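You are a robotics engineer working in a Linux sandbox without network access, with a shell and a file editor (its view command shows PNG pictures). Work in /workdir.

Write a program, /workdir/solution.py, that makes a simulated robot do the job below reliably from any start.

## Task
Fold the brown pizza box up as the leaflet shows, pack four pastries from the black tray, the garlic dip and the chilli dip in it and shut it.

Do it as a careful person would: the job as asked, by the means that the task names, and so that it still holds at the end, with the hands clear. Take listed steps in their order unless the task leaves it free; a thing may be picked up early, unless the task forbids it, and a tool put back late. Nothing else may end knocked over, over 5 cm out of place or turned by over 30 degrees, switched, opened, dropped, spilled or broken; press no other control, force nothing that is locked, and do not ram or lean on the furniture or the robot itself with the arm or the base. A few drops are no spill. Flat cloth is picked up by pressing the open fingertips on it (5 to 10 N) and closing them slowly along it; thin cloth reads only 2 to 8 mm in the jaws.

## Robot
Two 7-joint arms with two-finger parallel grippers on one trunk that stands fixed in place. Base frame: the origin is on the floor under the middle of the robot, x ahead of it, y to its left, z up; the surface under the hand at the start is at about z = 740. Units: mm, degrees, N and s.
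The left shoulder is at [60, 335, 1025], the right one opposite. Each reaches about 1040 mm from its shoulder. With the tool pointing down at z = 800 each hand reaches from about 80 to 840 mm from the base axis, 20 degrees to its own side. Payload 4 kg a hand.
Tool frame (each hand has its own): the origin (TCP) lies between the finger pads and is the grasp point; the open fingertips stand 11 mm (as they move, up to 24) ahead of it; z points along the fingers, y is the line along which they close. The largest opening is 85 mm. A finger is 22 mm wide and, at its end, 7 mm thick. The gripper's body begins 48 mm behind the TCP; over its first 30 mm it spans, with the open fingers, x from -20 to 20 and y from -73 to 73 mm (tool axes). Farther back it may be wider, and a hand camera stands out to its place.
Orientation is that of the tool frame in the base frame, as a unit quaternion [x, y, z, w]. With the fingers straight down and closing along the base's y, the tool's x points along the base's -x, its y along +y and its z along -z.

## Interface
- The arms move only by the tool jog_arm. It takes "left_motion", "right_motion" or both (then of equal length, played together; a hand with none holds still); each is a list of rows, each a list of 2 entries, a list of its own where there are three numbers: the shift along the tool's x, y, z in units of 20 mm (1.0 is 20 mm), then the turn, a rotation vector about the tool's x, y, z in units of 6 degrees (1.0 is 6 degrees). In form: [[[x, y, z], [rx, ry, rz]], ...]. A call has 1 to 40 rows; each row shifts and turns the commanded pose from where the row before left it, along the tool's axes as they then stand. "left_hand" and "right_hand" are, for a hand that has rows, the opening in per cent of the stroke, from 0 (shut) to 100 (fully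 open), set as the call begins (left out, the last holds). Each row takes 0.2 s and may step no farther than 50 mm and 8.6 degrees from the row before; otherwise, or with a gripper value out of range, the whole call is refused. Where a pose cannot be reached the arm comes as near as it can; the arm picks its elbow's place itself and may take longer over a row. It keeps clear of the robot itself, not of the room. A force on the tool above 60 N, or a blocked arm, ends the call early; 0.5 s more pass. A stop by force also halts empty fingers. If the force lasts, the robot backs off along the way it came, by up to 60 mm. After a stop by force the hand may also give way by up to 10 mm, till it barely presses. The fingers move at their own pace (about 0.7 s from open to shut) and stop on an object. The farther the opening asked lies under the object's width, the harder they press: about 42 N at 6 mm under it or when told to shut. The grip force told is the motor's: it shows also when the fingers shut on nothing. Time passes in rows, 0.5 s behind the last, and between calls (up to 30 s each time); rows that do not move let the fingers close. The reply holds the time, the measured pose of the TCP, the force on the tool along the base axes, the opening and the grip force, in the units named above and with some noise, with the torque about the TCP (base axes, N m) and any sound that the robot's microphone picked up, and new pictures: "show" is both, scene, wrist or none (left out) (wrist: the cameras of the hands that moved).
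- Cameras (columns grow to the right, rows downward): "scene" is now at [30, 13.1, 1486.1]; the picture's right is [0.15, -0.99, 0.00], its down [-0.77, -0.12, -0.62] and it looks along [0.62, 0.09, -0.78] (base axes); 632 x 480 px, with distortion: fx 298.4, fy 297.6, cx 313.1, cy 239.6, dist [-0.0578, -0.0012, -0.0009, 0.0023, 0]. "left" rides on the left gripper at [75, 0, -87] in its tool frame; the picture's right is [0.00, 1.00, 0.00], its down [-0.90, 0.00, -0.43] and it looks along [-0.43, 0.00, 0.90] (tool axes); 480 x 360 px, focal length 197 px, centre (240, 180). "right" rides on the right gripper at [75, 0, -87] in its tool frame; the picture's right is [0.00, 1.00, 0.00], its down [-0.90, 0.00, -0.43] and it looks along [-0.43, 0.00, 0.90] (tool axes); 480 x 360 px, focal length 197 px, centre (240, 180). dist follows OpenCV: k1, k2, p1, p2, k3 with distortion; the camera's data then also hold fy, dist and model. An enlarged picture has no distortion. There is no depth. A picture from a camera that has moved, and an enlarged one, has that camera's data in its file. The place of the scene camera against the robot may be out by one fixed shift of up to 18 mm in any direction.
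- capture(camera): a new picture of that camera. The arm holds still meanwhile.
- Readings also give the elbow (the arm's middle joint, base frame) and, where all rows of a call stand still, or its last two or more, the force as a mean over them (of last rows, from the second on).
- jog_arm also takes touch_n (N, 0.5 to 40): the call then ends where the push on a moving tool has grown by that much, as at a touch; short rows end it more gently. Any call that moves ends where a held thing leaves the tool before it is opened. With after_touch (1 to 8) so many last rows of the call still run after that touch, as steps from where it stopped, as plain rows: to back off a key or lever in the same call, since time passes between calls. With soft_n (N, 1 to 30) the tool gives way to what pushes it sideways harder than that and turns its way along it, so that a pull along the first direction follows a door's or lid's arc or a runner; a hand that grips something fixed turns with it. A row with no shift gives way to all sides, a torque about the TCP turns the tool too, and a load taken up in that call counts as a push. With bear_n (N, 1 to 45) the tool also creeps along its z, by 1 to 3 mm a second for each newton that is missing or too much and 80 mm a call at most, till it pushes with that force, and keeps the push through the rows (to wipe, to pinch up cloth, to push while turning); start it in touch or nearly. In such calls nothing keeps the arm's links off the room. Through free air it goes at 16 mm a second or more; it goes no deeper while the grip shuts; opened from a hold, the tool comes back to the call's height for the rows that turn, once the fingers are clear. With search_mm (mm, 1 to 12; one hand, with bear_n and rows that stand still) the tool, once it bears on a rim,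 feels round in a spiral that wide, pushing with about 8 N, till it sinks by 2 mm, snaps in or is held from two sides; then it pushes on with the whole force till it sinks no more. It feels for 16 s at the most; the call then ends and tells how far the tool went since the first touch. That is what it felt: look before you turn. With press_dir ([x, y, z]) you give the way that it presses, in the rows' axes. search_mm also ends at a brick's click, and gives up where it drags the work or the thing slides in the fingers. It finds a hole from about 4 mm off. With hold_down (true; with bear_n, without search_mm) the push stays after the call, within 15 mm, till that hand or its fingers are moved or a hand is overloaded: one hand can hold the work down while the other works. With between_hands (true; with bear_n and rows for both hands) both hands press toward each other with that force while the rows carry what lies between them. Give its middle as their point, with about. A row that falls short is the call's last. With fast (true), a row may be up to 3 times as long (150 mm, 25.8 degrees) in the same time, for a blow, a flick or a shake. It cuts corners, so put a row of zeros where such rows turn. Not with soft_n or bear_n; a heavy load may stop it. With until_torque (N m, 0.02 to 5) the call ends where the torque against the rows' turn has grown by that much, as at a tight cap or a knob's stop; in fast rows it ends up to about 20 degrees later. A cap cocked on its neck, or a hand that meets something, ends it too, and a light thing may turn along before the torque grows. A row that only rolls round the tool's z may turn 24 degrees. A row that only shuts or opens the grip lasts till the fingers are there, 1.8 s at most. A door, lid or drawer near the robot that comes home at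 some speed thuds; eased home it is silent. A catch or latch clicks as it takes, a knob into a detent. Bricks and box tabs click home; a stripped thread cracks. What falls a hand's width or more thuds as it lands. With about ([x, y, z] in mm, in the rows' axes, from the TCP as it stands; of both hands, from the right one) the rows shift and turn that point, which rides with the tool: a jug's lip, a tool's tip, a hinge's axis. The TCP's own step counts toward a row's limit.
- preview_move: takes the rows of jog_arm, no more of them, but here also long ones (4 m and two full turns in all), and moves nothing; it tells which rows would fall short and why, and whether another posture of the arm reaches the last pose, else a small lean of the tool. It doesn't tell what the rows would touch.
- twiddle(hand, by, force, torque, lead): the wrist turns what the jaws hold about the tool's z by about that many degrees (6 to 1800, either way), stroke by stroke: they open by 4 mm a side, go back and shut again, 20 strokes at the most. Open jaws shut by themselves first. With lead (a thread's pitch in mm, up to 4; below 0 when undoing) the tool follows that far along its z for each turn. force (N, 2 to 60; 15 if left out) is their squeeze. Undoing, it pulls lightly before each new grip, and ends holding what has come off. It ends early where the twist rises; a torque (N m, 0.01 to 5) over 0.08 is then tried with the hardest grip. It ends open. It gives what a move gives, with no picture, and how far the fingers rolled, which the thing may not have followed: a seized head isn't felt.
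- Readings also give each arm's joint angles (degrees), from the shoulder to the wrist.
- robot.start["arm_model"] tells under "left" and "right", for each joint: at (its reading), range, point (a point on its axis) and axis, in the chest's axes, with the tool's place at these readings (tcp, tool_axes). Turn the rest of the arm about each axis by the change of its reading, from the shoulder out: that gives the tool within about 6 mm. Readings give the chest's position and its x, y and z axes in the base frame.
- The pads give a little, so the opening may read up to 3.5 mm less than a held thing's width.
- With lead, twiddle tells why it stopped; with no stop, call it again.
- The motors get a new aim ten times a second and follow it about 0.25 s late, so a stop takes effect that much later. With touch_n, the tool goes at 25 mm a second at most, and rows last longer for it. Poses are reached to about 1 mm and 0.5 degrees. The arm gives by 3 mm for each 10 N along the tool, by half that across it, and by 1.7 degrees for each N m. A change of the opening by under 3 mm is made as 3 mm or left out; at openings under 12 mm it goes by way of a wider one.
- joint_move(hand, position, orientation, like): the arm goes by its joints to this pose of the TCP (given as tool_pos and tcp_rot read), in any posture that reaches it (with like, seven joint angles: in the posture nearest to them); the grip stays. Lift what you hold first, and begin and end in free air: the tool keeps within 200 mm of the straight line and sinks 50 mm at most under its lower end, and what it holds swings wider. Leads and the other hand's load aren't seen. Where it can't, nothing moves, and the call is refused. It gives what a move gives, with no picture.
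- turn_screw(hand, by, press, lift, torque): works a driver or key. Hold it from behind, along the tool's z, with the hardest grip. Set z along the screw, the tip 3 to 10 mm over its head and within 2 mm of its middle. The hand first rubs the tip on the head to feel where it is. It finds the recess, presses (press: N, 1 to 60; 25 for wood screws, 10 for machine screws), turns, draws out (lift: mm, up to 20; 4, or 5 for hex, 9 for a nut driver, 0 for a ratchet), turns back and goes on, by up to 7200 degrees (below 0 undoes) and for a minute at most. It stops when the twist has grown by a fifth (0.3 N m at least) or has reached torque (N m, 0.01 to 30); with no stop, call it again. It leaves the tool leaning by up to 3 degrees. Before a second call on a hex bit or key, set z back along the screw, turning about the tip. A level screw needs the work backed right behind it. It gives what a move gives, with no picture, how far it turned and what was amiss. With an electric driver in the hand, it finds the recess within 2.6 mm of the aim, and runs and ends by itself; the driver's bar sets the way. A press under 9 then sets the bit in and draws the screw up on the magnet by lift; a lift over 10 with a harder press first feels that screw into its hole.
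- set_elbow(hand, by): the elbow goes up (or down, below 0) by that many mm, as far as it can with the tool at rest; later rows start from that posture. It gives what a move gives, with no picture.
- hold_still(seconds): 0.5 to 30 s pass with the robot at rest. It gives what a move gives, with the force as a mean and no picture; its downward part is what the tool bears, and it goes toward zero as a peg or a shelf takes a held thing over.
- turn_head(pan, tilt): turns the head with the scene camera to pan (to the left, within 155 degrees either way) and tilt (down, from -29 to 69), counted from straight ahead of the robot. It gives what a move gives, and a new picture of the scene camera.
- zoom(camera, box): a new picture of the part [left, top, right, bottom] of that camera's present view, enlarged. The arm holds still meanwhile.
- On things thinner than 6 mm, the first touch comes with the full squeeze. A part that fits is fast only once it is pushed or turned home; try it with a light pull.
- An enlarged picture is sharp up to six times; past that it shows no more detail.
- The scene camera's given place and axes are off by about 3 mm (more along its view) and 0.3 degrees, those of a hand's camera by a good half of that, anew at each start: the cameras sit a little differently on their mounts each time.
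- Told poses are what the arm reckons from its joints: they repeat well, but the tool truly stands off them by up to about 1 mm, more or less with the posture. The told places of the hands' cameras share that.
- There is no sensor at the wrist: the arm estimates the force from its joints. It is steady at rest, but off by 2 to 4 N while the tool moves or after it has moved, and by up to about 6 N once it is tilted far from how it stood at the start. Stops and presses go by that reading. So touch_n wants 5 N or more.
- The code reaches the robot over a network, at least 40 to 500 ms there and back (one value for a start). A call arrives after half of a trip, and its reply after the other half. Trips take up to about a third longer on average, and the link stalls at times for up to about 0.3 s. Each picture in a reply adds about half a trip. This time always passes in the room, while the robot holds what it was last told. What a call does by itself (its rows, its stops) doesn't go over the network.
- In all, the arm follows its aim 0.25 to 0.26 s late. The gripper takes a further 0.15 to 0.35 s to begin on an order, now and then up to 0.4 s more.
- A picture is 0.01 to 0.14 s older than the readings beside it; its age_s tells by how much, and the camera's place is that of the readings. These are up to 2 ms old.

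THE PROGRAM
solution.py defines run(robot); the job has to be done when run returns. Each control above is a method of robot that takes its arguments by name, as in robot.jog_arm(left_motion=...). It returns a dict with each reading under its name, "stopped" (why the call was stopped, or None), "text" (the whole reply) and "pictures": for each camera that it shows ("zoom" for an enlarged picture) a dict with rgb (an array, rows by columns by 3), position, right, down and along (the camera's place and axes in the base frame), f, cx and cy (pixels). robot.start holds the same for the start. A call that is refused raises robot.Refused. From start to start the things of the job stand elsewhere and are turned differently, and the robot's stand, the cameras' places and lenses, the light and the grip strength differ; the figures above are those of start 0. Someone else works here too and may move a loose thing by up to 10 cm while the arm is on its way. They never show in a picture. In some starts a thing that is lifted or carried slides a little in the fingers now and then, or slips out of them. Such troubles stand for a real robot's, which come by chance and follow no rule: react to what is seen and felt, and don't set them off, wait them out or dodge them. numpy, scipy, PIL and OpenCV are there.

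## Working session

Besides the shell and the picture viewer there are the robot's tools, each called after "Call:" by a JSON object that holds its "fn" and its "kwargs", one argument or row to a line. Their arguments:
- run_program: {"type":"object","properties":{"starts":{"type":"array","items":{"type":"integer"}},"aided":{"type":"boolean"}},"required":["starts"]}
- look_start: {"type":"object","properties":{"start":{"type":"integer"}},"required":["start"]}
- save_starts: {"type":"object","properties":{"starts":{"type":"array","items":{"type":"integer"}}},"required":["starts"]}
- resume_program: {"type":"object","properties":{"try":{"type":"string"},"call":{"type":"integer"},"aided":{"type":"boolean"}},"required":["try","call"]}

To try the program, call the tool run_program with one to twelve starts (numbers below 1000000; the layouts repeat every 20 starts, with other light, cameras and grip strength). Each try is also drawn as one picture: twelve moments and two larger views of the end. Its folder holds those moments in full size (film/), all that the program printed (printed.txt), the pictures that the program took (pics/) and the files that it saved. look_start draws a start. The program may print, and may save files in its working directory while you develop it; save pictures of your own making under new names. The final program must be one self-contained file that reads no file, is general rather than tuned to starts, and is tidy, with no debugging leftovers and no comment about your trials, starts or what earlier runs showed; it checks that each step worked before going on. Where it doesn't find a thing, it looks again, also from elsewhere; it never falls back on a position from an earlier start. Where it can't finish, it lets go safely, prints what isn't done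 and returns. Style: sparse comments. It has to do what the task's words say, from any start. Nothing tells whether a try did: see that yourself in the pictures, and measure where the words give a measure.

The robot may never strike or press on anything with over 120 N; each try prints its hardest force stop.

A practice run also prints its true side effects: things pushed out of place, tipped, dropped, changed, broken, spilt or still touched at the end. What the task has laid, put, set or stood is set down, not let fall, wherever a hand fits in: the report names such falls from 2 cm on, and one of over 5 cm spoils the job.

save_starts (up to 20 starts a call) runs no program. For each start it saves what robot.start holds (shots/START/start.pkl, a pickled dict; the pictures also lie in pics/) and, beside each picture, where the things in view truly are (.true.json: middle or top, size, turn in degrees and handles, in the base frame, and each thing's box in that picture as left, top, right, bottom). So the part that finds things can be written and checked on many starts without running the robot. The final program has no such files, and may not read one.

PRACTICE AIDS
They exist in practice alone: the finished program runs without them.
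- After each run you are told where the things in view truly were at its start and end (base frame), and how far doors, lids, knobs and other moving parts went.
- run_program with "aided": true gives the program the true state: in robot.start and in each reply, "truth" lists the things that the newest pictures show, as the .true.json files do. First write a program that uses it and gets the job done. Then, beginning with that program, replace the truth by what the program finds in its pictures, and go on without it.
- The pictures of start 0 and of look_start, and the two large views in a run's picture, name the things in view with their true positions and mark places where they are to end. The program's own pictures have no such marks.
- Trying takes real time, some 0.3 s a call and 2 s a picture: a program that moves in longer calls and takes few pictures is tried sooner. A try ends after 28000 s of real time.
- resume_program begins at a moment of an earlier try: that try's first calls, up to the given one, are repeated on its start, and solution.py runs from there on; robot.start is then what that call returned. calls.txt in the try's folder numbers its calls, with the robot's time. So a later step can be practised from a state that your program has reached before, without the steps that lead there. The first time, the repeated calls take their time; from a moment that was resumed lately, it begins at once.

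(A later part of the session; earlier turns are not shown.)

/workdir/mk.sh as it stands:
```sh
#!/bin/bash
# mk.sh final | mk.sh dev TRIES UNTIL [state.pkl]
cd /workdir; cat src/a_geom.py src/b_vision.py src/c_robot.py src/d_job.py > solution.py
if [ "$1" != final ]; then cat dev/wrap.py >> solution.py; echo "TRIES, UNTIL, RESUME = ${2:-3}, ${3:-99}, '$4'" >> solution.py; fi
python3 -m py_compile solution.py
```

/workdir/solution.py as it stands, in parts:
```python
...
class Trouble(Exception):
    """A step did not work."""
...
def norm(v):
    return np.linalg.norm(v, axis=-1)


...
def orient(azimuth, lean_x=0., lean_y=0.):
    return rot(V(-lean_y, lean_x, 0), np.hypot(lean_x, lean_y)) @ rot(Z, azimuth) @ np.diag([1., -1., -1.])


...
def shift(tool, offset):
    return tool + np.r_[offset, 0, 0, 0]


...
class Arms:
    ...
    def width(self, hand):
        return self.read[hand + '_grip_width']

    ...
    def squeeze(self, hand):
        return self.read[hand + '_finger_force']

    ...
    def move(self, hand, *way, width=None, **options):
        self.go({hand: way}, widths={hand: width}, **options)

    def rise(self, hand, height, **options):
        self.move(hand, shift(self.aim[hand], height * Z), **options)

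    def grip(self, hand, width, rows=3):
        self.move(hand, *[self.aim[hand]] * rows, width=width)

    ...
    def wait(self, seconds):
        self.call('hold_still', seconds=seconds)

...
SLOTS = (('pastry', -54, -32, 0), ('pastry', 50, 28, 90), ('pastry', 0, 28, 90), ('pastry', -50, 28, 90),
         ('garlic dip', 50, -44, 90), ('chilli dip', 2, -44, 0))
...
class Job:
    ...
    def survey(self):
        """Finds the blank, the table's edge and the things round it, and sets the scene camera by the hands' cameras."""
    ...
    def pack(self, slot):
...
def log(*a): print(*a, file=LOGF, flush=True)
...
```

```bash
cd /workdir && grep -h SERIES runs/040_start*/log.txt | cut -c8-260
```

```text
36 5  29.2/27 31.6/0 31.6/1 31.6/1 31.6/0 31.6/1 [-2.1 -0.7 -1.3]
36 5  30.0/3 30.0/2 30.0/2 30.0/2 30.0/3 30.0/2 [-1.3 -0.8  0.2]
36 5  31.2/1 31.2/1 31.2/1 31.2/1 31.2/1 31.2/1 [-2.  -0.1 -1.8]
36 5  31.2/1 31.6/1 31.6/1 31.6/0 31.6/0 31.6/0 [-1.9  0.1 -1.2]
36 5  29.6/3 30.0/2 30.0/3 30.0/2 30.0/2 30.0/2 [-2.8  0.6 -1.2]
36 5  31.2/0 31.2/0 31.2/0 31.2/0 31.2/0 31.2/0 [-3.3 -0.2 -1.9]
36 4  32.4/0 32.4/0 32.4/0 32.4/0 32.4/0 32.4/0 [-3.3 -0.2 -1.9]
36 4  32.4/0 32.4/0 32.4/0 32.4/0 32.4/0 32.4/0 [-3.3 -0.1 -2. ]
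36 4  32.4/0 32.4/0 32.4/0 32.4/0 32.4/0 32.4/0 [-3.2  0.  -1.9]
36 4  32.4/0 32.4/0 32.4/0 32.4/0 32.4/0 32.4/0 [-3.3  0.  -2. ]
36 4  32.4/0 32.4/0 32.4/0 32.4/0 32.4/0 32.4/0 [-3.3  0.  -1.9]
36 4  32.4/0 32.4/0 32.4/0 32.4/0 32.4/0 32.4/0 [-3.2  0.  -1.9]
36 3  33.1/0 33.1/0 33.1/0 33.1/0 33.1/0 33.1/0 [-3.3 -0.1 -1.9]
36 3  33.1/0 33.1/0 33.1/0 33.1/0 33.1/0 33.1/0 [-3.3 -0.2 -2. ]
36 3  33.1/0 33.1/0 33.1/0 33.1/0 33.1/0 33.1/0 [-3.3 -0.1 -2. ]
36 3  33.1/0 33.1/0 33.1/0 33.1/0 33.1/0 33.1/0 [-3.2 -0.1 -2. ]
36 3  33.1/0 33.1/0 33.1/0 33.1/0 33.1/0 33.1/0 [-3.2 -0.1 -1.9]
36 3  33.1/0 33.1/0 33.1/0 33.1/0 33.1/0 33.1/0 [-3.3  0.  -2. ]
44 6  42.0/14 42.0/14 42.0/14 42.0/14 42.0/14 42.0/14 [-0.6 -1.  -1.6]
44 6  42.0/14 42.0/15 42.0/15 42.0/14 42.0/14 42.0/14 [-0.8 -1.   1.9]
44 6  42.0/13 42.0/15 42.0/14 42.0/14 42.0/14 42.0/14 [0.6 0.9 0.1]
44 6  42.0/14 42.0/14 42.0/14 42.0/14 42.0/15 42.0/15 [-1.5 -1.4  1.9]
44 4.5  42.4/10 42.4/9 42.4/9 42.4/9 42.4/9 42.4/10 [-0.7  0.6  0.1]
44 4.5  42.8/8 42.8/8 42.8/8 42.8/8 42.8/8 42.8/8 [-0.8  0.6  0.6]
44 4.5  42.8/7 42.8/8 42.8/8 42.8/7 42.8/8 42.8/7 [-0.2 -0.9 -0.3]
44 4.5  42.4/10 42.4/10 42.4/10 42.4/10 42.4/10 42.4/10 [-0.2 -1.  -0.1]
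44 3  42.8/5 42.8/5 42.8/5 42.8/5 42.8/6 42.8/6 [-0.2 -1.  -0.3]
44 3  43.2/4 43.2/4 43.2/4 43.2/5 43.2/5 43.2/4 [-0.2 -1.   0.1]
44 3  51.2/0 42.4/4 42.4/3 42.4/3 42.4/3 42.4/4 [-1.1  0.  -0.5]
44 3  42.4/3 42.4/3 42.4/4 42.4/3 42.4/4 42.4/4 [-1.   0.  -0.2]
44 6  42.4/13 42.4/13 42.4/13 42.4/13 42.4/13 42.4/13 [0.9 0.1 1. ]
44 6  42.0/14 42.0/14 42.0/14 42.0/14 42.0/14 42.0/14 [1. 0. 0.]
44 6  42.0/14 42.0/14 42.0/14 42.0/14 42.0/14 42.0/14 [0.9 0.1 2.5]
44 6  42.0/14 42.0/14 42.0/14 42.0/14 42.0/14 42.0/14 [0.6 0.3 0.5]
44 4.5  42.4/10 42.4/10 42.4/10 42.4/10 42.4/10 42.4/10 [0.  0.3 2.4]
44 4.5  42.8/8 42.8/8 42.8/8 42.8/8 42.8/8 42.8/8 [-0.2  0.8  1. ]
44 4.5  42.8/7 42.8/7 42.8/8 42.8/8 42.8/8 42.8/8 [ 0.3  0.1 -0.6]
44 4.5  42.4/10 42.4/10 42.4/10 42.4/10 42.4/10 42.4/10 [0.1 0.3 2.8]
44 3  41.2/0 41.2/0 41.2/0 41.2/0 41.2/0 41.2/0 [-0.7 -0.3 -0.8]
44 3  41.2/0 41.2/0 41.2/0 41.2/0 41.2/0 41.2/0 [-1.   0.4 -0.1]
44 3  41.2/0 41.2/0 41.2/0 41.2/0 41.2/0 41.2/0 [-0.2 -0.6 -0.8]
44 3  41.2/0 41.2/0 41.2/0 41.2/0 41.2/0 41.2/0 [-0.5  0.3 -0.2]
36 5  32.9/3 32.9/3 32.9/3 32.9/3 32.9/3 32.9/3 [-1.3  0.   0.1]
36 5  32.9/3 32.9/4 32.9/3 32.9/3 32.9/3 32.9/3 [-0.6  0.6  0.7]
36 5  32.9/3 32.9/3 32.9/4 32.9/3 32.9/3 32.9/3 [ 0.3 -0.5  0.8]
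36 5  32.9/3 32.9/4 32.9/3 32.9/3 32.9/3 32.9/4 [-0.4 -0.1  1.8]
36 5  32.9/3 32.9/3 32.9/4 32.9/3 32.9/3 32.9/3 [0.5 0.  1.3]
36 5  32.9/3 32.9/3 32.9/3 32.9/3 32.9/3 32.9/3 [ 0.2 -0.4  2.4]
36 4  32.9/3 32.9/3 32.9/3 32.9/3 32.9/3 32.9/3 [-0.7  0.   1.2]
36 4  32.9/3 32.9/3 32.9/3 32.9/3 32.9/3 32.9/3 [-0.5  0.5  1. ]
36 4  32.9/3 32.9/3 32.9/3 32.9/3 32.9/3 32.9/4 [-0.7  0.7  0.5]
36 4  32.9/3 32.9/3 32.9/3 32.9/3 32.9/3 32.9/3 [-0.4  0.6  1.8]
36 4  32.9/3 32.9/3 32.9/3 32.9/3 32.9/3 32.9/3 [-1.3  0.9  0.8]
36 4  32.9/3 32.9/3 32.9/3 32.9/3 32.9/3 32.9/3 [-0.5  0.3  0.8]
36 3  33.6/2 33.6/2 33.6/2 33.6/2 33.6/2 33.6/3 [0.2 0.1 1.1]
36 3  33.6/2 33.6/2 33.6/2 33.6/2 33.6/2 33.6/2 [ 0.   0.8 -0.3]
36 3  31.2/22 34.1/1 34.1/0 34.1/1 34.1/1 34.1/1 [-1.2  0.4 -0.6]
36 3  33.6/2 33.6/2 33.6/2 33.6/2 33.6/1 33.6/1 [-1.1  0.4  0.1]
36 3  33.1/10 34.1/1 34.1/1 34.1/1 34.1/1 34.1/1 [0.4 1.5 0.8]
36 3  33.6/2 33.6/1 33.6/2 33.6/1 33.6/1 33.6/2 [0.4 1.5 1.3]
44 6  42.5/11 42.5/11 42.5/11 42.5/11 42.5/11 42.5/11 [ 0.2  1.9 -0.9]
44 6  42.5/11 42.5/11 42.5/11 42.5/11 42.5/12 42.5/11 [ 0.5  0.7 -0.8]
44 6  42.5/12 42.5/12 42.5/11 42.5/11 42.5/11 42.5/11 [-0.1  0.5 -0.7]
44 6  42.5/11 42.5/11 42.5/11 42.5/12 42.5/11 42.5/11 [1.4 1.8 2. ]
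44 4.5  42.5/7 42.5/7 42.5/7 42.5/7 42.5/7 42.5/7 [2.1 1.4 0.4]
44 4.5  42.5/6 42.5/6 42.5/6 42.5/6 42.5/7 42.5/6 [1.9 1.5 0.3]
44 4.5  42.5/6 42.5/6 42.5/6 42.5/7 42.5/6 42.5/6 [-0.7  0.7 -0.4]
44 4.5  42.5/6 42.5/6 42.5/6 42.5/6 42.5/5 42.5/6 [-0.9  0.5 -0.8]
44 3  42.7/5 42.7/4 42.7/4 42.7/4 42.7/4 42.7/4 [ 0.8  1.1 -1.2]
44 3  42.7/3 42.7/4 42.7/3 42.7/3 42.7/4 42.7/4 [ 0.8  1.2 -1.3]
44 3  42.7/3 42.7/3 42.7/3 42.7/3 42.7/3 42.7/3 [ 0.8  0.9 -1.4]
44 3  42.7/3 42.7/3 42.7/3 42.7/3 42.7/3 42.7/3 [ 0.7  1.2 -1.5]
44 6  42.5/12 42.5/11 42.5/11 42.5/12 42.5/11 42.5/11 [0.  0.  0.1]
44 6  42.5/11 42.5/11 42.5/11 42.5/11 42.5/11 42.5/11 [ 0.  -0.2  0.2]
44 6  42.5/11 42.5/11 42.5/11 42.5/12 42.5/12 42.5/12 [ 0.1 -0.1  0.3]
44 6  42.5/11 42.5/11 42.5/12 42.5/11 42.5/12 42.5/12 [0.  0.  0.3]
44 4.5  42.5/8 42.5/8 42.5/8 42.5/8 42.5/7 42.5/8 [ 0.  -0.2  0.5]
44 4.5  42.7/6 42.7/6 42.7/6 42.7/6 42.7/6 42.7/7 [1.  1.3 0. ]
44 4.5  42.7/6 42.7/6 42.7/6 42.7/6 42.7/6 42.7/6 [ 0.8  1.5 -0.1]
44 4.5  42.7/6 42.7/7 42.7/6 42.7/6 42.7/6 42.7/6 [ 0.8  0.2 -1. ]
44 3  42.7/4 42.7/4 42.7/4 42.7/4 42.7/4 42.7/4 [0.  0.8 0. ]
44 3  43.2/3 43.2/3 43.2/3 43.2/3 43.2/4 43.2/3 [ 0.   0.9 -0.5]
44 3  43.2/3 43.2/3 43.2/3 43.2/3 43.2/4 43.2/3 [ 0.9  1.7 -1.9]
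44 3  43.2/3 43.2/3 43.2/3 43.2/3 43.2/3 43.2/4 [ 0.7  1.7 -0.9]
```

```bash
cd /workdir
python3 - <<'E'
import re,glob,numpy as np
for d in sorted(glob.glob('runs/03[5-8]_start*')):
    R=[l.split() for l in open(d+'/calls.txt')]
    R=[r for r in R if r and r[0].isdigit()]
    dt=[float(b[1])-float(a[1]) for a,b in zip(R,R[1:]) if b[3]=='zoom' and a[3]=='jog_arm']
    print(d[-12:], np.percentile(dt,[10,50]).round(2), end='; ')
E
```

```text
/035_start16 [0.2 0.3]; /035_start18 [0.2 0.2]; s/035_start4 [0.2 0.2]; s/035_start9 [0.1 0.2]; /036_start16 [0.2 0.3]; /036_start18 [0.2 0.2]; s/036_start4 [0.2 0.3]; s/036_start9 [0.1 0.2]; /037_start23 [0.  0.1]; /037_start31 [0.2 0.3]; /037_start38 [0. 0.]; 038_start100 [0.1 0.1]; 038_start101 [0.1 0.2]; 038_start102 [0.2 0.2]; 038_start103 [0.4 0.4]; 038_start104 [0.2 0.2]; 038_start105 [0.1 0.2]; 038_start106 [0.1 0.1]; 038_start107 [0.1 0.2]; 
```

```bash
cd /workdir && cat > dev/q2.py <<'E'

def run(robot):
    job = Job(robot); job.survey(); arms = job.arms
    def probe(hand, tool, opening, width):
        arms.move(hand, shift(tool, 45 * Z), width=opening)
        arms.move(hand, shift(tool, 30 * Z), tool, step=10)
        along = orient(*tool[3:])[:, 0]
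        for k in range(7):
            arms.move(hand, shift(tool, 3 * along), width=72)
            arms.wait(.5)
            t0 = arms.read['t']
            arms.move(hand, tool, width=width - 3)
            out = []
            while arms.read['t'] < t0 + 2 and len(out) < 26:
                out.append(f"{arms.read['t'] - t0:.2f}:{arms.width(hand):.1f}/{arms.squeeze(hand):.0f}")
                arms.read.update(robot.capture(camera=hand))
            log('SERIES', width, *out)
            arms.wait(1.5)
            arms.grip(hand, opening, 1)
        arms.rise(hand, 80)
        raise Trouble('done')
    job.grip_lightly = probe
    for slot in (SLOTS[0],):
        with contextlib.suppress(Trouble):
            job.pack(slot)
E
./mk.sh dev 1 && cat dev/q2.py >> solution.py
```

```text
(no output)
```

Call:
{"fn": "run_program", "kwargs": {
  "starts": [38]
}}

```text
start 38: the program ran to its end; ended at 111 s after 235 calls; force stops 0; side effects: none; picture: runs/041_start38/film.png
truly, at the start (base frame, mm): brown pizza box middle [454.0, -78.0, 741.0], turned -5.0 degrees; pastry middle [417.0, 380.0, 755.0], turned 108.0 degrees; brown pizza box inside top [454.0, -76.0, 743.0], turned -5.0 degrees; pastry middle [615.0, 429.0, 755.0], turned 99.0 degrees; pastry middle [549.0, 412.0, 755.0], turned 102.0 degrees; pastry middle [483.0, 396.0, 755.0], turned 105.0 degrees; garlic dip middle [447.0, -390.0, 756.0], turned 115.0 degrees; chilli dip middle [529.0, -352.0, 756.0], turned 115.0 degrees; brown pizza box front wall middle [444.0, -185.0, 741.0], turned to -0.0 degrees (shut 90.0, open 0.0); brown pizza box lid flap middle [482.0, 228.0, 741.0], turned to 0.0 degrees (shut 90.0, open 0.0); brown pizza box wall top middle [441.0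, -213.0, 741.0], turned to -0.0 degrees (shut 90.0, open 0.0); brown pizza box left side middle [327.0, -66.0, 741.0], turned to 0.0 degrees (shut 90.0, open 0.0); brown pizza box inner wall middle [438.0, -242.0, 741.0], turned to -0.0 degrees (shut 90.0, open 0.0); brown pizza box right side middle [580.0, -90.0, 741.0], turned to 0.0 degrees (shut 90.0, open 0.0); black tray middle [516.0, 404.0, 745.0], turned 104.0 degrees; brown pizza box back wall middle [464.0, 29.0, 741.0], turned to -0.0 degrees (shut 90.0, open 0.0)
truly, at the end (base frame, mm): brown pizza box middle [454.0, -78.0, 741.0], turned -5.0 degrees; pastry middle [416.0, 380.0, 755.0], turned 108.0 degrees; brown pizza box inside top [454.0, -76.0, 743.0], turned -5.0 degrees; pastry middle [615.0, 429.0, 755.0], turned 99.0 degrees; pastry middle [549.0, 412.0, 755.0], turned 102.0 degrees; pastry middle [483.0, 396.0, 755.0], turned 105.0 degrees; garlic dip middle [447.0, -390.0, 756.0], turned 115.0 degrees; chilli dip middle [529.0, -352.0, 756.0], turned 115.0 degrees; black tray middle [516.0, 404.0, 745.0], turned 104.0 degrees; white tray middle [488.0, -371.0, 745.0], turned 115.0 degrees; brown pizza box lid flap middle [482.0, 228.0, 741.0], turned to 0.0 degrees (shut 90.0, open 0.0); brown pizza box left lid wing middle [357.0, 145.0, 741.0], turned to 0.0 degrees (shut 90.0, open 0.0); brown pizza box inner wall middle [438.0, -242.0, 741.0], turned to -0.0 degrees (shut 90.0, open 0.0); brown pizza box lid middle [473.0, 131.0, 741.0], turned to 0.0 degrees (shut 90.0, open 0.0); brown pizza box wall top middle [441.0, -213.0, 741.0], turned to -0.0 degrees (shut 90.0, open 0.0); brown pizza box front wall middle [444.0, -185.0, 741.0], turned to -0.0 degrees (shut 90.0, open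 0.0)
truly, parts that move: brown pizza box front wall turns from 90 (shut) to 0 (open) degrees: -0 at the start, -0 to -0 on the way, -0 at the end; brown pizza box lid flap turns from 90 (shut) to 0 (open) degrees: 0 at the start, 0 to 0 on the way, 0 at the end; brown pizza box wall top turns from 90 (shut) to 0 (open) degrees: -0 at the start, -0 to -0 on the way, -0 at the end; brown pizza box left side turns from 90 (shut) to 0 (open) degrees: 0 at the start, 0 to 0 on the way, 0 at the end; brown pizza box inner wall turns from 90 (shut) to 0 (open) degrees: -0 at the start, -0 to -0 on the way, -0 at the end; brown pizza box right side turns from 90 (shut) to 0 (open) degrees: 0 at the start, 0 to 0 on the way, 0 at the end; brown pizza box back wall turns from 90 (shut) to 0 (open) degrees: -0 at the start, -0 to -0 on the way, -0 at the end; brown pizza box left front ear turns from 90 (shut) to 0 (open) degrees: -0 at the start, -0 to -0 on the way, -0 at the end
```

```bash
cd /workdir && grep -h SERIES runs/041_start*/log.txt | cut -c8-460
```

```text
36 1.30:34.1/2 1.30:34.1/2 1.30:34.1/2 1.30:34.1/2 1.30:34.1/2 1.30:34.1/2 1.30:34.1/2 1.30:34.1/2 1.30:34.1/2 1.30:34.1/2 1.30:34.1/2 1.30:34.1/2 1.30:34.1/2 1.30:34.1/2 1.30:34.1/2 1.30:34.1/2 1.30:34.1/2 1.30:34.1/2 1.30:34.1/2 1.30:34.1/2 1.30:34.1/2 1.30:34.1/2 1.30:34.1/2 1.30:34.1/2 1.30:34.1/2 1.30:34.1/2
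36 1.30:33.6/2 1.30:33.6/2 1.30:33.6/2 1.30:33.6/2 1.30:33.6/2 1.30:33.6/2 1.30:33.6/2 1.30:33.6/2 1.30:33.6/2 1.30:33.6/2 1.30:33.6/2 1.30:33.6/2 1.30:33.6/2 1.30:33.6/2 1.30:33.6/2 1.30:33.6/2 1.30:33.6/2 1.30:33.6/2 1.30:33.6/2 1.30:33.6/2 1.30:33.6/2 1.30:33.6/2 1.30:33.6/2 1.30:33.6/2 1.30:33.6/2 1.30:33.6/2
36 1.30:34.1/2 1.30:34.1/2 1.30:34.1/2 1.30:34.1/2 1.30:34.1/2 1.30:34.1/2 1.30:34.1/2 1.30:34.1/2 1.30:34.1/2 1.30:34.1/2 1.30:34.1/2 1.30:34.1/2 1.30:34.1/2 1.30:34.1/2 1.30:34.1/2 1.30:34.1/2 1.30:34.1/2 1.30:34.1/2 1.30:34.1/2 1.30:34.1/2 1.30:34.1/2 1.30:34.1/2 1.30:34.1/2 1.30:34.1/2 1.30:34.1/2 1.30:34.1/2
36 1.30:33.6/2 1.30:33.6/2 1.30:33.6/2 1.30:33.6/2 1.30:33.6/2 1.30:33.6/2 1.30:33.6/2 1.30:33.6/2 1.30:33.6/2 1.30:33.6/2 1.30:33.6/2 1.30:33.6/2 1.30:33.6/2 1.30:33.6/2 1.30:33.6/2 1.30:33.6/2 1.30:33.6/2 1.30:33.6/2 1.30:33.6/2 1.30:33.6/2 1.30:33.6/2 1.30:33.6/2 1.30:33.6/2 1.30:33.6/2 1.30:33.6/2 1.30:33.6/2
36 1.30:34.1/2 1.30:34.1/2 1.30:34.1/2 1.30:34.1/2 1.30:34.1/2 1.30:34.1/2 1.30:34.1/2 1.30:34.1/2 1.30:34.1/2 1.30:34.1/2 1.30:34.1/2 1.30:34.1/2 1.30:34.1/2 1.30:34.1/2 1.30:34.1/2 1.30:34.1/2 1.30:34.1/2 1.30:34.1/2 1.30:34.1/2 1.30:34.1/2 1.30:34.1/2 1.30:34.1/2 1.30:34.1/2 1.30:34.1/2 1.30:34.1/2 1.30:34.1/2
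36 1.30:33.6/2 1.30:33.6/2 1.30:33.6/2 1.30:33.6/2 1.30:33.6/2 1.30:33.6/2 1.30:33.6/2 1.30:33.6/2 1.30:33.6/2 1.30:33.6/2 1.30:33.6/2 1.30:33.6/2 1.30:33.6/2 1.30:33.6/2 1.30:33.6/2 1.30:33.6/2 1.30:33.6/2 1.30:33.6/2 1.30:33.6/2 1.30:33.6/2 1.30:33.6/2 1.30:33.6/2 1.30:33.6/2 1.30:33.6/2 1.30:33.6/2 1.30:33.6/2
36 1.30:34.1/2 1.30:34.1/2 1.30:34.1/2 1.30:34.1/2 1.30:34.1/2 1.30:34.1/2 1.30:34.1/2 1.30:34.1/2 1.30:34.1/2 1.30:34.1/2 1.30:34.1/2 1.30:34.1/2 1.30:34.1/2 1.30:34.1/2 1.30:34.1/2 1.30:34.1/2 1.30:34.1/2 1.30:34.1/2 1.30:34.1/2 1.30:34.1/2 1.30:34.1/2 1.30:34.1/2 1.30:34.1/2 1.30:34.1/2 1.30:34.1/2 1.30:34.1/2
```

```bash
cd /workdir
cat > dev/q2.py <<'E'

def run(robot):
    job = Job(robot); job.survey(); arms = job.arms
    used, plan = [], [(72, 33), (54, 37.5, 33), (54, 37.5, 32), (54, 35.5, 32)]
    outside = job.outside
    job.outside = lambda *a: [t for t in outside(*a) if all(norm(t[:2] - u[:2]) > 25 for u in used)]
    def probe(hand, tool, opening, width):
        seq = plan.pop(0); used.append(tool)
        arms.move(hand, shift(tool, 45 * Z), width=54)
        arms.move(hand, shift(tool, 30 * Z), tool, step=10)
        along, across = orient(*tool[3:])[:, 0], orient(*tool[3:])[:, 1]
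        out = []
        for k in range(16):
            arms.move(hand, shift(tool, across * (1.2, 0, -1.2, 0)[k % 4]), width=seq[0])
            s = ''
            for w in seq[1:]:
                t0 = arms.read['t']
                arms.grip(hand, w, 1)
                s += f"{arms.width(hand):.1f}/{arms.squeeze(hand):.0f}@{arms.read['t'] - t0:.1f}>"
            out.append(s[:-1] if len(seq) == 2 or float(s.split('/')[1].split('@')[0]) > 0 else s[:-1].split('>')[-1])
        log('SERIES', seq, *out)
        arms.grip(hand, 54, 1)
        arms.rise(hand, 80)
        raise Trouble('done')
    job.grip_lightly = probe
    for k in range(4):
        with contextlib.suppress(Trouble):
            job.pack(SLOTS[0])
E
./mk.sh dev 1 && cat dev/q2.py >> solution.py
```

```text
(no output)
```

Call:
{"fn": "run_program", "kwargs": {
  "starts": [100,38]
}}

```text
start 100: the program ran to its end; ended at 312 s after 220 calls; force stops 0; side effects: pz roll0 broken; picture: runs/042_start100/film.png
truly, at the start (base frame, mm): brown pizza box middle [574.0, 121.0, 741.0], turned 174.0 degrees; pastry middle [722.0, 479.0, 755.0], turned 80.0 degrees; brown pizza box inside top [573.0, 120.0, 743.0], turned 174.0 degrees; pastry middle [587.0, 491.0, 755.0], turned 86.0 degrees; pastry middle [655.0, 485.0, 755.0], turned 83.0 degrees; pastry middle [519.0, 498.0, 755.0], turned 89.0 degrees; garlic dip middle [555.0, -332.0, 756.0], turned 104.0 degrees; chilli dip middle [643.0, -310.0, 756.0], turned 104.0 degrees; black tray middle [621.0, 488.0, 745.0], turned 85.0 degrees; brown pizza box right lid wing middle [436.0, -79.0, 741.0], turned to 0.0 degrees (shut 90.0, open 0.0); brown pizza box lid middle [553.0, -87.0, 741.0], turned to 0.0 degrees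 (shut 90.0, open 0.0); brown pizza box right back ear middle [437.0, 28.0, 741.0], turned to 0.0 degrees (shut 90.0, open 0.0); brown pizza box lid flap middle [543.0, -184.0, 741.0], turned to 0.0 degrees (shut 90.0, open 0.0); brown pizza box back wall middle [563.0, 14.0, 741.0], turned to -0.0 degrees (shut 90.0, open 0.0); brown pizza box inner wall middle [590.0, 285.0, 741.0], turned to -0.0 degrees (shut 90.0, open 0.0); brown pizza box right front ear middle [458.0, 241.0, 741.0], turned to -0.0 degrees (shut 90.0, open 0.0)
truly, at the end (base frame, mm): brown pizza box middle [574.0, 121.0, 741.0], turned 174.0 degrees; pastry middle [724.0, 477.0, 755.0], turned 80.0 degrees; brown pizza box inside top [573.0, 120.0, 743.0], turned 174.0 degrees; pastry middle [588.0, 491.0, 755.0], turned 86.0 degrees; pastry middle [656.0, 484.0, 755.0], turned 82.0 degrees; pastry middle [518.0, 498.0, 755.0], turned 88.0 degrees; garlic dip middle [555.0, -332.0, 756.0], turned 104.0 degrees; chilli dip middle [643.0, -310.0, 756.0], turned 104.0 degrees; black tray middle [621.0, 488.0, 745.0], turned 85.0 degrees; white tray middle [599.0, -321.0, 745.0], turned 104.0 degrees; brown pizza box lid flap middle [543.0, -184.0, 741.0], turned to 0.0 degrees (shut 90.0, open 0.0); brown pizza box lid middle [553.0, -87.0, 741.0], turned to 0.0 degrees (shut 90.0, open 0.0); brown pizza box left lid wing middle [669.0, -102.0, 741.0], turned to 0.0 degrees (shut 90.0, open 0.0); brown pizza box inner wall middle [590.0, 285.0, 741.0], turned to -0.0 degrees (shut 90.0, open 0.0); brown pizza box wall top middle [587.0, 257.0, 741.0], turned to -0.0 degrees (shut 90.0, open 0.0); brown pizza box right lid wing middle [436.0, -79.0, 741.0], turned to 0.0 degrees (shut 90.0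, open 0.0)
truly, parts that move: brown pizza box right lid wing turns from 90 (shut) to 0 (open) degrees: 0 at the start, 0 to 0 on the way, 0 at the end; brown pizza box lid turns from 90 (shut) to 0 (open) degrees: 0 at the start, 0 to 0 on the way, 0 at the end; brown pizza box right back ear turns from 90 (shut) to 0 (open) degrees: 0 at the start, 0 to 0 on the way, 0 at the end; brown pizza box lid flap turns from 90 (shut) to 0 (open) degrees: 0 at the start, 0 to 0 on the way, 0 at the end; brown pizza box back wall turns from 90 (shut) to 0 (open) degrees: -0 at the start, -0 to -0 on the way, -0 at the end; brown pizza box inner wall turns from 90 (shut) to 0 (open) degrees: -0 at the start, -0 to -0 on the way, -0 at the end; brown pizza box right front ear turns from 90 (shut) to 0 (open) degrees: -0 at the start, -0 to -0 on the way, -0 at the end; brown pizza box left lid wing turns from 90 (shut) to 0 (open) degrees: 0 at the start, 0 to 0 on the way, 0 at the end

start 38: the program ran to its end; ended at 294 s after 217 calls; force stops 0; side effects: none; picture: runs/042_start38/film.png
truly, at the start (base frame, mm): brown pizza box middle [454.0, -78.0, 741.0], turned -5.0 degrees; pastry middle [417.0, 380.0, 755.0], turned 108.0 degrees; brown pizza box inside top [454.0, -76.0, 743.0], turned -5.0 degrees; pastry middle [615.0, 429.0, 755.0], turned 99.0 degrees; pastry middle [549.0, 412.0, 755.0], turned 102.0 degrees; pastry middle [483.0, 396.0, 755.0], turned 105.0 degrees; garlic dip middle [447.0, -390.0, 756.0], turned 115.0 degrees; chilli dip middle [529.0, -352.0, 756.0], turned 115.0 degrees; brown pizza box front wall middle [444.0, -185.0, 741.0], turned to -0.0 degrees (shut 90.0, open 0.0); brown pizza box lid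 flap middle [482.0, 228.0, 741.0], turned to 0.0 degrees (shut 90.0, open 0.0); brown pizza box wall top middle [441.0, -213.0, 741.0], turned to -0.0 degrees (shut 90.0, open 0.0); brown pizza box left side middle [327.0, -66.0, 741.0], turned to 0.0 degrees (shut 90.0, open 0.0); brown pizza box inner wall middle [438.0, -242.0, 741.0], turned to -0.0 degrees (shut 90.0, open 0.0); brown pizza box right side middle [580.0, -90.0, 741.0], turned to 0.0 degrees (shut 90.0, open 0.0); black tray middle [516.0, 404.0, 745.0], turned 104.0 degrees; brown pizza box back wall middle [464.0, 29.0, 741.0], turned to -0.0 degrees (shut 90.0, open 0.0)
truly, at the end (base frame, mm): brown pizza box middle [454.0, -78.0, 741.0], turned -5.0 degrees; pastry middle [417.0, 381.0, 755.0], turned 109.0 degrees; brown pizza box inside top [454.0, -76.0, 743.0], turned -5.0 degrees; pastry middle [615.0, 428.0, 755.0], turned 99.0 degrees; pastry middle [549.0, 412.0, 755.0], turned 103.0 degrees; pastry middle [483.0, 396.0, 755.0], turned 105.0 degrees; garlic dip middle [447.0, -390.0, 756.0], turned 115.0 degrees; chilli dip middle [529.0, -352.0, 756.0], turned 115.0 degrees; black tray middle [516.0, 404.0, 745.0], turned 104.0 degrees; white tray middle [488.0, -371.0, 745.0], turned 115.0 degrees; brown pizza box lid flap middle [482.0, 228.0, 741.0], turned to 0.0 degrees (shut 90.0, open 0.0); brown pizza box inner wall middle [438.0, -242.0, 741.0], turned to -0.0 degrees (shut 90.0, open 0.0); brown pizza box wall top middle [441.0, -213.0, 741.0], turned to -0.0 degrees (shut 90.0, open 0.0); brown pizza box front wall middle [444.0, -185.0, 741.0], turned to -0.0 degrees (shut 90.0, open 0.0); brown pizza box right lid wing middle [590.0, 123.0, 741.0], turned to 0.0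 degrees (shut 90.0, open 0.0); brown pizza box right front ear middle [570.0, -197.0, 741.0], turned to -0.0 degrees (shut 90.0, open 0.0)
truly, parts that move: brown pizza box front wall turns from 90 (shut) to 0 (open) degrees: -0 at the start, -0 to -0 on the way, -0 at the end; brown pizza box lid flap turns from 90 (shut) to 0 (open) degrees: 0 at the start, 0 to 0 on the way, 0 at the end; brown pizza box wall top turns from 90 (shut) to 0 (open) degrees: -0 at the start, -0 to -0 on the way, -0 at the end; brown pizza box left side turns from 90 (shut) to 0 (open) degrees: 0 at the start, 0 to 0 on the way, 0 at the end; brown pizza box inner wall turns from 90 (shut) to 0 (open) degrees: -0 at the start, -0 to -0 on the way, -0 at the end; brown pizza box right side turns from 90 (shut) to 0 (open) degrees: 0 at the start, 0 to 0 on the way, 0 at the end; brown pizza box back wall turns from 90 (shut) to 0 (open) degrees: -0 at the start, -0 to -0 on the way, -0 at the end; brown pizza box left front ear turns from 90 (shut) to 0 (open) degrees: -0 at the start, -0 to -0 on the way, -0 at the end
```

```bash
cd /workdir && grep -h SERIES runs/042_start*/log.txt | cut -c8-660
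```

```text
(72, 33) 33.1/2@2.9 33.5/1@1.3 33.1/1@1.9 33.5/1@1.3 33.5/1@2.9 33.1/1@3.0 33.5/1@1.5 33.5/2@3.4 33.1/2@2.9 33.5/2@1.3 33.5/2@2.9 32.4/17@1.9 33.1/0@1.4 33.5/0@1.4 33.5/0@1.3 33.5/0@1.4
(54, 37.5, 33) 33.5/0@2.8 33.1/1@1.2 33.1/1@1.0 33.5/0@1.0 32.0/4@1.0 32.0/2@1.3 33.1/1@1.0 33.1/1@1.0 33.5/1@1.0 31.6/2@1.4 32.0/2@1.4 32.0/2@1.0 32.8/1@1.2 33.1/1@1.2 33.1/1@1.0 27.9/16@1.0
(54, 37.5, 32) 32.8/2@1.2 26.8/16@1.3 32.0/1@1.2 32.4/1@0.9 32.4/0@1.2 32.4/0@1.0 32.4/0@1.2 32.4/0@1.1 32.4/0@1.0 32.4/0@1.0 32.4/0@1.0 32.4/0@1.2 32.4/0@1.1 32.4/0@1.0 32.4/0@1.2 32.4/0@1.2
(54, 35.5, 32) 36.0/1@1.4>32.0/4@1.1 36.0/1@1.2>32.0/3@1.2 36.0/1@1.2>32.0/3@1.0 36.0/1@1.1>32.0/2@1.2 36.0/1@1.2>32.0/3@1.1 36.0/1@1.2>32.0/3@1.2 36.0/1@1.6>32.0/3@1.2 32.0/3@1.2 36.0/1@1.2>32.0/3@1.0 36.0/1@1.2>32.0/3@1.4 32.0/2@1.2 32.0/3@1.1 32.0/2@1.2 36.0/1@1.2>32.0/3@1.2 32.0/3@1.1 32.0/3@1.2
(72, 33) 34.1/2@1.4 33.6/2@1.4 34.1/2@2.2 33.6/2@1.3 34.1/2@2.0 33.6/2@1.3 34.1/1@1.4 33.6/2@1.5 34.1/2@2.8 33.6/2@1.4 33.6/1@3.1 33.1/2@1.4 33.6/1@1.6 33.1/2@1.4 33.6/1@1.4 33.1/2@1.5
(54, 37.5, 33) 34.1/2@0.9 33.6/1@1.2 31.7/19@1.1 33.6/2@1.1 32.9/8@1.2 33.6/2@2.7 31.7/15@1.2 33.1/2@1.1 34.1/2@1.0 33.6/2@0.9 34.1/2@1.0 33.6/2@1.2 34.1/2@1.0 33.6/2@1.0 34.1/1@1.1 33.6/1@1.2
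(54, 37.5, 32) 33.1/2@1.2 33.1/2@1.2 33.1/3@1.2 32.9/3@0.9 32.9/2@1.1 32.9/2@1.2 32.9/7@0.9 33.1/3@1.1 32.9/3@1.0 32.9/2@1.1 33.1/3@1.8 32.9/2@1.2 32.9/2@1.1 33.1/2@2.8 33.1/3@1.1 32.9/2@1.0
(54, 35.5, 32) 33.1/2@0.9 32.9/3@1.1 32.9/3@0.9 32.9/3@1.2 33.1/3@1.1 35.5/1@1.3>33.1/3@1.1 36.0/1@1.1>32.9/2@1.0 32.9/3@0.9 32.9/3@1.0 33.1/3@1.1 32.9/3@1.4 32.9/3@1.0 32.9/2@0.9 35.5/1@1.1>32.9/3@1.0 35.5/1@1.2>32.9/3@1.1 32.9/3@1.2
```

```bash
cd /workdir
python3 - <<'E'
s=open('/workdir/dev/q2.py').read()
s=s.replace("[(72, 33), (54, 37.5, 33), (54, 37.5, 32), (54, 35.5, 32)]","[(54, 36.3, 32), (54, 35.5, 32), (54, 35, 31.5), (54, 34.4, 31), (62, 43.6, 39), (62, 42.8, 39)]")
s=s.replace("width=54)\n","width=seq[0])\n").replace("arms.grip(hand, 54, 1)","arms.grip(hand, seq[0], 1)").replace("for k in range(4):","for k in range(6):").replace("SLOTS[0]","SLOTS[k]").replace("range(16)","range(12)")
s=s.replace("out.append(s[:-1] if len(seq) == 2 or float(s.split('/')[1].split('@')[0]) > 0 else s[:-1].split('>')[-1])","out.append(s[:-1])")
open('/workdir/dev/q2.py','w').write(s)
E
./mk.sh dev 1 && cat dev/q2.py >> solution.py
```

```text
(no output)
```

Call:
{"fn": "run_program", "kwargs": {
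  "starts": [100,102]
}}

```text
start 100: the program ran to its end; ended at 371 s after 266 calls; force stops 0; side effects: pz roll1 broken; pz roll3 broken; picture: runs/043_start100/film.png
truly, at the start (base frame, mm): brown pizza box middle [574.0, 121.0, 741.0], turned 174.0 degrees; pastry middle [722.0, 479.0, 755.0], turned 80.0 degrees; brown pizza box inside top [573.0, 120.0, 743.0], turned 174.0 degrees; pastry middle [587.0, 491.0, 755.0], turned 86.0 degrees; pastry middle [655.0, 485.0, 755.0], turned 83.0 degrees; pastry middle [519.0, 498.0, 755.0], turned 89.0 degrees; garlic dip middle [555.0, -332.0, 756.0], turned 104.0 degrees; chilli dip middle [643.0, -310.0, 756.0], turned 104.0 degrees; black tray middle [621.0, 488.0, 745.0], turned 85.0 degrees; brown pizza box right lid wing middle [436.0, -79.0, 741.0], turned to 0.0 degrees (shut 90.0, open 0.0); brown pizza box lid middle [553.0, -87.0, 741.0], turned to 0.0 degrees (shut 90.0, open 0.0); brown pizza box right back ear middle [437.0, 28.0, 741.0], turned to 0.0 degrees (shut 90.0, open 0.0); brown pizza box lid flap middle [543.0, -184.0, 741.0], turned to 0.0 degrees (shut 90.0, open 0.0); brown pizza box back wall middle [563.0, 14.0, 741.0], turned to -0.0 degrees (shut 90.0, open 0.0); brown pizza box inner wall middle [590.0, 285.0, 741.0], turned to -0.0 degrees (shut 90.0, open 0.0); brown pizza box right front ear middle [458.0, 241.0, 741.0], turned to -0.0 degrees (shut 90.0, open 0.0)
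truly, at the end (base frame, mm): brown pizza box middle [574.0, 121.0, 741.0], turned 174.0 degrees; pastry middle [725.0, 478.0, 755.0], turned 80.0 degrees; brown pizza box inside top [573.0, 120.0, 743.0], turned 174.0 degrees; pastry middle [589.0, 492.0, 755.0], turned 85.0 degrees; pastry middle [655.0, 484.0, 755.0], turned 83.0 degrees; pastry middle [520.0, 497.0, 755.0], turned 88.0 degrees; garlic dip middle [555.0, -332.0, 756.0], turned 105.0 degrees; chilli dip middle [643.0, -311.0, 756.0], turned 104.0 degrees; white tray middle [599.0, -321.0, 745.0], turned 104.0 degrees; black tray middle [621.0, 488.0, 745.0], turned 85.0 degrees; brown pizza box lid flap middle [543.0, -184.0, 741.0], turned to 0.0 degrees (shut 90.0, open 0.0); brown pizza box left lid wing middle [669.0, -102.0, 741.0], turned to 0.0 degrees (shut 90.0, open 0.0); brown pizza box inner wall middle [590.0, 285.0, 741.0], turned to -0.0 degrees (shut 90.0, open 0.0); brown pizza box lid middle [553.0, -87.0, 741.0], turned to 0.0 degrees (shut 90.0, open 0.0); brown pizza box wall top middle [587.0, 257.0, 741.0], turned to -0.0 degrees (shut 90.0, open 0.0); brown pizza box left front ear middle [711.0, 216.0, 741.0], turned to -0.0 degrees (shut 90.0, open 0.0)
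truly, parts that move: brown pizza box right lid wing turns from 90 (shut) to 0 (open) degrees: 0 at the start, 0 to 0 on the way, 0 at the end; brown pizza box lid turns from 90 (shut) to 0 (open) degrees: 0 at the start, 0 to 0 on the way, 0 at the end; brown pizza box right back ear turns from 90 (shut) to 0 (open) degrees: 0 at the start, 0 to 0 on the way, 0 at the end; brown pizza box lid flap turns from 90 (shut) to 0 (open) degrees: 0 at the start, 0 to 0 on the way, 0 at the end; brown pizza box back wall turns from 90 (shut) to 0 (open) degrees: -0 at the start, -0 to -0 on the way, -0 at the end; brown pizza box inner wall turns from 90 (shut) to 0 (open) degrees: -0 at the start, -0 to -0 on the way, -0 at the end; brown pizza box right front ear turns from 90 (shut) to 0 (open) degrees: -0 at the start, -0 to -0 on the way, -0 at the end; brown pizza box left lid wing turns from 90 (shut) to 0 (open) degrees: 0 at the start, 0 to 0 on the way, 0 at the end

start 102: the program ran to its end; ended at 434 s after 273 calls; force stops 0; side effects: pz roll0 broken; pz roll1 broken; pz roll2 broken; pz roll3 broken; picture: runs/043_start102/film.png
truly, at the start (base frame, mm): brown pizza box middle [448.0, -27.0, 741.0], turned -180.0 degrees; pastry middle [636.0, 313.0, 755.0], turned -76.0 degrees; brown pizza box inside top [448.0, -28.0, 743.0], turned -180.0 degrees; pastry middle [569.0, 300.0, 755.0], turned -79.0 degrees; pastry middle [502.0, 288.0, 755.0], turned -82.0 degrees; pastry middle [435.0, 276.0, 755.0], turned -85.0 degrees; garlic dip middle [561.0, -423.0, 756.0], turned 97.0 degrees; chilli dip middle [650.0, -411.0, 756.0], turned 97.0 degrees; black tray middle [535.0, 294.0, 745.0], turned -80.0 degrees; brown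 pizza box left back ear middle [576.0, -133.0, 741.0], turned to 0.0 degrees (shut 90.0, open 0.0); brown pizza box back wall middle [449.0, -134.0, 741.0], turned to -0.0 degrees (shut 90.0, open 0.0); brown pizza box left lid wing middle [566.0, -239.0, 741.0], turned to 0.0 degrees (shut 90.0, open 0.0); brown pizza box lid middle [449.0, -236.0, 741.0], turned to 0.0 degrees (shut 90.0, open 0.0); brown pizza box inner wall middle [448.0, 138.0, 741.0], turned to -0.0 degrees (shut 90.0, open 0.0); brown pizza box left side middle [576.0, -26.0, 741.0], turned to 0.0 degrees (shut 90.0, open 0.0); brown pizza box left front ear middle [575.0, 81.0, 741.0], turned to -0.0 degrees (shut 90.0, open 0.0)
truly, at the end (base frame, mm): brown pizza box middle [448.0, -27.0, 741.0], turned -180.0 degrees; pastry middle [545.0, 287.0, 754.0], turned -170.0 degrees; brown pizza box inside top [448.0, -28.0, 743.0], turned -180.0 degrees; pastry middle [633.0, 312.0, 755.0], turned -75.0 degrees; pastry middle [500.0, 288.0, 755.0], turned -82.0 degrees; pastry middle [435.0, 276.0, 755.0], turned -84.0 degrees; garlic dip middle [560.0, -422.0, 756.0], turned 99.0 degrees; chilli dip middle [651.0, -411.0, 756.0], turned 99.0 degrees; white tray middle [606.0, -417.0, 745.0], turned 97.0 degrees; black tray middle [535.0, 295.0, 745.0], turned -80.0 degrees; brown pizza box left lid wing middle [566.0, -239.0, 741.0], turned to 0.0 degrees (shut 90.0, open 0.0); brown pizza box lid flap middle [449.0, -333.0, 741.0], turned to 0.0 degrees (shut 90.0, open 0.0); brown pizza box left front ear middle [575.0, 81.0, 741.0], turned to -0.0 degrees (shut 90.0, open 0.0); brown pizza box inner wall middle [448.0, 138.0, 741.0], turned to -0.0 degrees (shut 90.0, open 0.0); brown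 pizza box lid middle [449.0, -236.0, 741.0], turned to 0.0 degrees (shut 90.0, open 0.0); brown pizza box wall top middle [448.0, 109.0, 741.0], turned to -0.0 degrees (shut 90.0, open 0.0)
truly, parts that move: brown pizza box left back ear turns from 90 (shut) to 0 (open) degrees: 0 at the start, 0 to 0 on the way, 0 at the end; brown pizza box back wall turns from 90 (shut) to 0 (open) degrees: -0 at the start, -0 to -0 on the way, -0 at the end; brown pizza box left lid wing turns from 90 (shut) to 0 (open) degrees: 0 at the start, 0 to 0 on the way, 0 at the end; brown pizza box lid turns from 90 (shut) to 0 (open) degrees: 0 at the start, 0 to 0 on the way, 0 at the end; brown pizza box inner wall turns from 90 (shut) to 0 (open) degrees: -0 at the start, -0 to -0 on the way, -0 at the end; brown pizza box left side turns from 90 (shut) to 0 (open) degrees: 0 at the start, 0 to 0 on the way, 0 at the end; brown pizza box left front ear turns from 90 (shut) to 0 (open) degrees: -0 at the start, -0 to -0 on the way, -0 at the end; brown pizza box lid flap turns from 90 (shut) to 0 (open) degrees: 0 at the start, 0 to 0 on the way, 0 at the end
```

```bash
cd /workdir && grep -h SERIES runs/043_start*/log.txt | cut -c8-660
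```

```text
(54, 36.3, 32) 36.4/0@1.2>31.6/10@1.1 36.4/0@1.2>31.6/0@1.2 36.8/0@1.2>32.0/0@1.2 36.8/0@1.4>32.0/0@1.0 36.8/0@1.1>32.0/0@1.2 36.0/0@1.2>32.0/0@1.2 36.0/0@1.2>32.4/1@1.2 36.0/0@1.2>32.4/0@1.2 36.4/0@1.3>32.4/0@1.2 36.4/0@1.4>32.4/0@1.1 36.4/0@1.2>32.4/0@1.2 36.4/0@1.2>32.4/0@1.2
(54, 35.5, 32) 35.6/0@1.2>32.4/2@1.1 35.2/0@1.2>32.4/3@1.2 36.0/0@1.2>32.4/0@1.3 35.2/0@1.3>32.0/1@2.8 36.0/0@1.2>32.4/1@1.3 35.2/0@1.3>32.4/0@1.3 35.2/0@1.2>31.2/2@1.2 35.6/0@1.4>32.4/1@1.3 36.0/0@1.3>32.4/1@1.3 35.2/0@1.4>30.8/2@1.2 35.6/0@1.2>31.2/2@1.3 35.6/0@1.2>32.4/1@1.3
(54, 35, 31.5) 35.6/1@1.2>31.6/4@1.0 35.6/1@1.2>31.6/3@1.2 35.6/0@1.1>32.0/4@1.2 36.0/1@1.4>32.0/3@1.1 34.8/1@1.4>32.0/3@0.9 35.2/1@1.2>32.0/3@1.2 35.2/1@1.3>32.0/3@1.2 35.2/1@1.2>32.0/3@1.1 35.2/1@1.2>32.0/3@1.1 35.2/1@1.2>32.0/3@1.2 35.2/1@1.2>32.0/3@1.2 35.2/1@1.1>32.0/2@1.2
(54, 34.4, 31) 33.1/2@1.4>31.6/4@1.1 34.5/1@1.2>31.6/4@1.1 34.8/0@1.2>32.0/3@1.2 35.2/1@1.2>31.2/4@1.2 33.1/1@1.4>31.2/4@1.0 34.5/1@1.2>30.4/20@1.0 34.5/0@1.1>31.6/0@1.3 34.5/0@1.2>31.6/0@1.3 34.5/0@1.2>31.6/0@1.3 34.5/0@1.2>31.6/0@1.3 34.5/0@1.1>31.6/0@1.3 34.5/0@1.2>31.6/0@1.2
(62, 43.6, 39) 43.9/0@1.2>42.4/10@1.2 43.6/0@1.2>42.4/12@1.8 43.6/1@1.2>42.4/11@1.2 43.6/0@1.2>42.4/11@1.2 43.6/0@1.4>42.4/12@1.9 43.6/1@1.4>42.4/11@1.2 43.6/1@1.3>42.4/11@1.0 43.6/0@1.1>42.4/11@1.2 43.6/0@1.4>42.4/12@2.1 43.6/1@1.2>42.4/11@1.3 43.6/0@1.4>42.4/12@1.1 43.6/0@1.2>42.4/11@1.2
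(62, 42.8, 39) 43.6/1@1.4>42.4/12@1.7 43.6/1@1.1>42.4/11@1.2 43.6/0@1.2>42.4/12@1.8 43.6/1@1.2>42.4/11@1.2 43.6/0@1.1>42.4/12@1.8 43.6/0@1.4>42.4/11@1.6 43.6/0@1.2>42.4/12@1.7 43.6/1@1.2>42.4/11@1.2 43.6/1@1.2>42.4/11@1.1 43.6/0@1.2>42.4/12@1.8 43.6/0@1.1>42.4/11@1.2 43.6/0@1.1>42.4/12@1.8
(54, 36.3, 32) 36.3/0@1.3>28.5/26@1.1 36.3/0@1.3>32.4/0@1.1 36.3/0@1.3>32.4/0@1.3 36.3/0@1.4>32.4/0@1.3 36.3/0@1.3>32.4/0@1.4 36.3/0@1.4>32.4/0@1.1 36.3/0@1.3>32.4/0@1.1 36.3/0@1.3>32.4/0@1.4 36.3/0@1.4>32.4/0@1.1 36.3/0@1.3>32.4/0@1.3 36.3/0@1.4>32.4/0@1.3 36.3/0@1.3>32.4/0@1.3
(54, 35.5, 32) 35.5/0@1.3>32.8/0@2.9 35.5/0@1.3>32.0/0@1.5 35.5/0@1.3>32.0/1@1.4 35.9/0@1.3>32.0/0@1.4 35.9/0@1.3>32.0/0@1.4 35.9/0@1.2>32.0/0@1.5 35.9/0@1.3>32.4/0@1.3 35.1/0@1.5>32.4/0@1.4 35.1/0@1.5>32.4/0@1.4 35.1/0@1.6>32.4/0@1.4 35.5/0@1.4>32.4/0@1.3 35.5/0@1.5>32.8/0@1.4
(54, 35, 31.5) 40.6/29@1.7>35.1/18@2.0 37.1/9@2.0>35.1/17@1.8 37.1/10@2.0>35.1/16@1.8 37.4/8@1.5>34.7/20@1.2 36.3/11@1.5>33.5/6@1.7 35.9/3@1.5>31.6/25@1.1 35.5/3@1.5>29.2/28@1.2 35.1/0@1.4>31.2/0@1.4 35.1/0@1.5>31.2/0@1.5 35.1/0@1.3>31.2/0@1.4 35.1/0@1.5>31.2/0@1.4 35.1/0@1.5>31.2/0@1.4
(54, 34.4, 31) 34.7/1@1.5>31.2/4@1.4 34.7/0@1.3>31.2/4@1.6 34.7/1@1.3>30.8/5@1.5 35.1/1@1.3>31.6/0@2.8 34.3/0@1.3>31.6/1@1.4 34.3/0@1.3>31.6/0@1.4 34.3/0@1.3>31.6/0@1.5 34.7/0@1.6>30.8/1@1.4 34.7/0@1.4>31.2/0@1.4 34.7/0@1.3>31.2/1@1.4 33.9/0@1.3>31.2/0@1.4 34.3/0@1.3>31.6/0@1.4
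(62, 43.6, 39) 44.5/0@1.5>41.7/14@1.4 43.7/0@1.3>42.1/12@1.3 44.1/0@1.4>42.1/12@1.3 44.1/0@1.3>42.1/12@1.3 44.1/0@1.3>42.1/11@1.3 44.1/0@1.3>42.1/12@1.3 44.1/0@1.3>41.7/11@1.4 44.1/0@1.4>41.7/12@1.3 44.1/0@1.3>41.7/12@1.3 44.1/0@1.5>41.7/12@1.3 44.1/0@1.2>42.1/12@1.3 44.1/0@1.6>41.7/11@1.3
(62, 42.8, 39) 43.3/0@1.5>42.1/14@2.1 43.3/1@1.3>42.1/11@2.0 43.3/0@1.4>42.1/14@1.8 43.3/0@1.4>42.1/10@2.1 43.3/0@1.3>42.1/13@2.1 43.3/0@1.5>42.1/11@1.9 43.3/0@1.3>41.7/13@1.9 43.3/1@1.3>42.1/11@1.9 43.3/0@1.5>42.1/11@1.7 43.3/1@1.6>42.1/10@1.9 43.3/0@1.3>42.1/11@1.9 43.3/0@1.5>41.7/13@1.9
```

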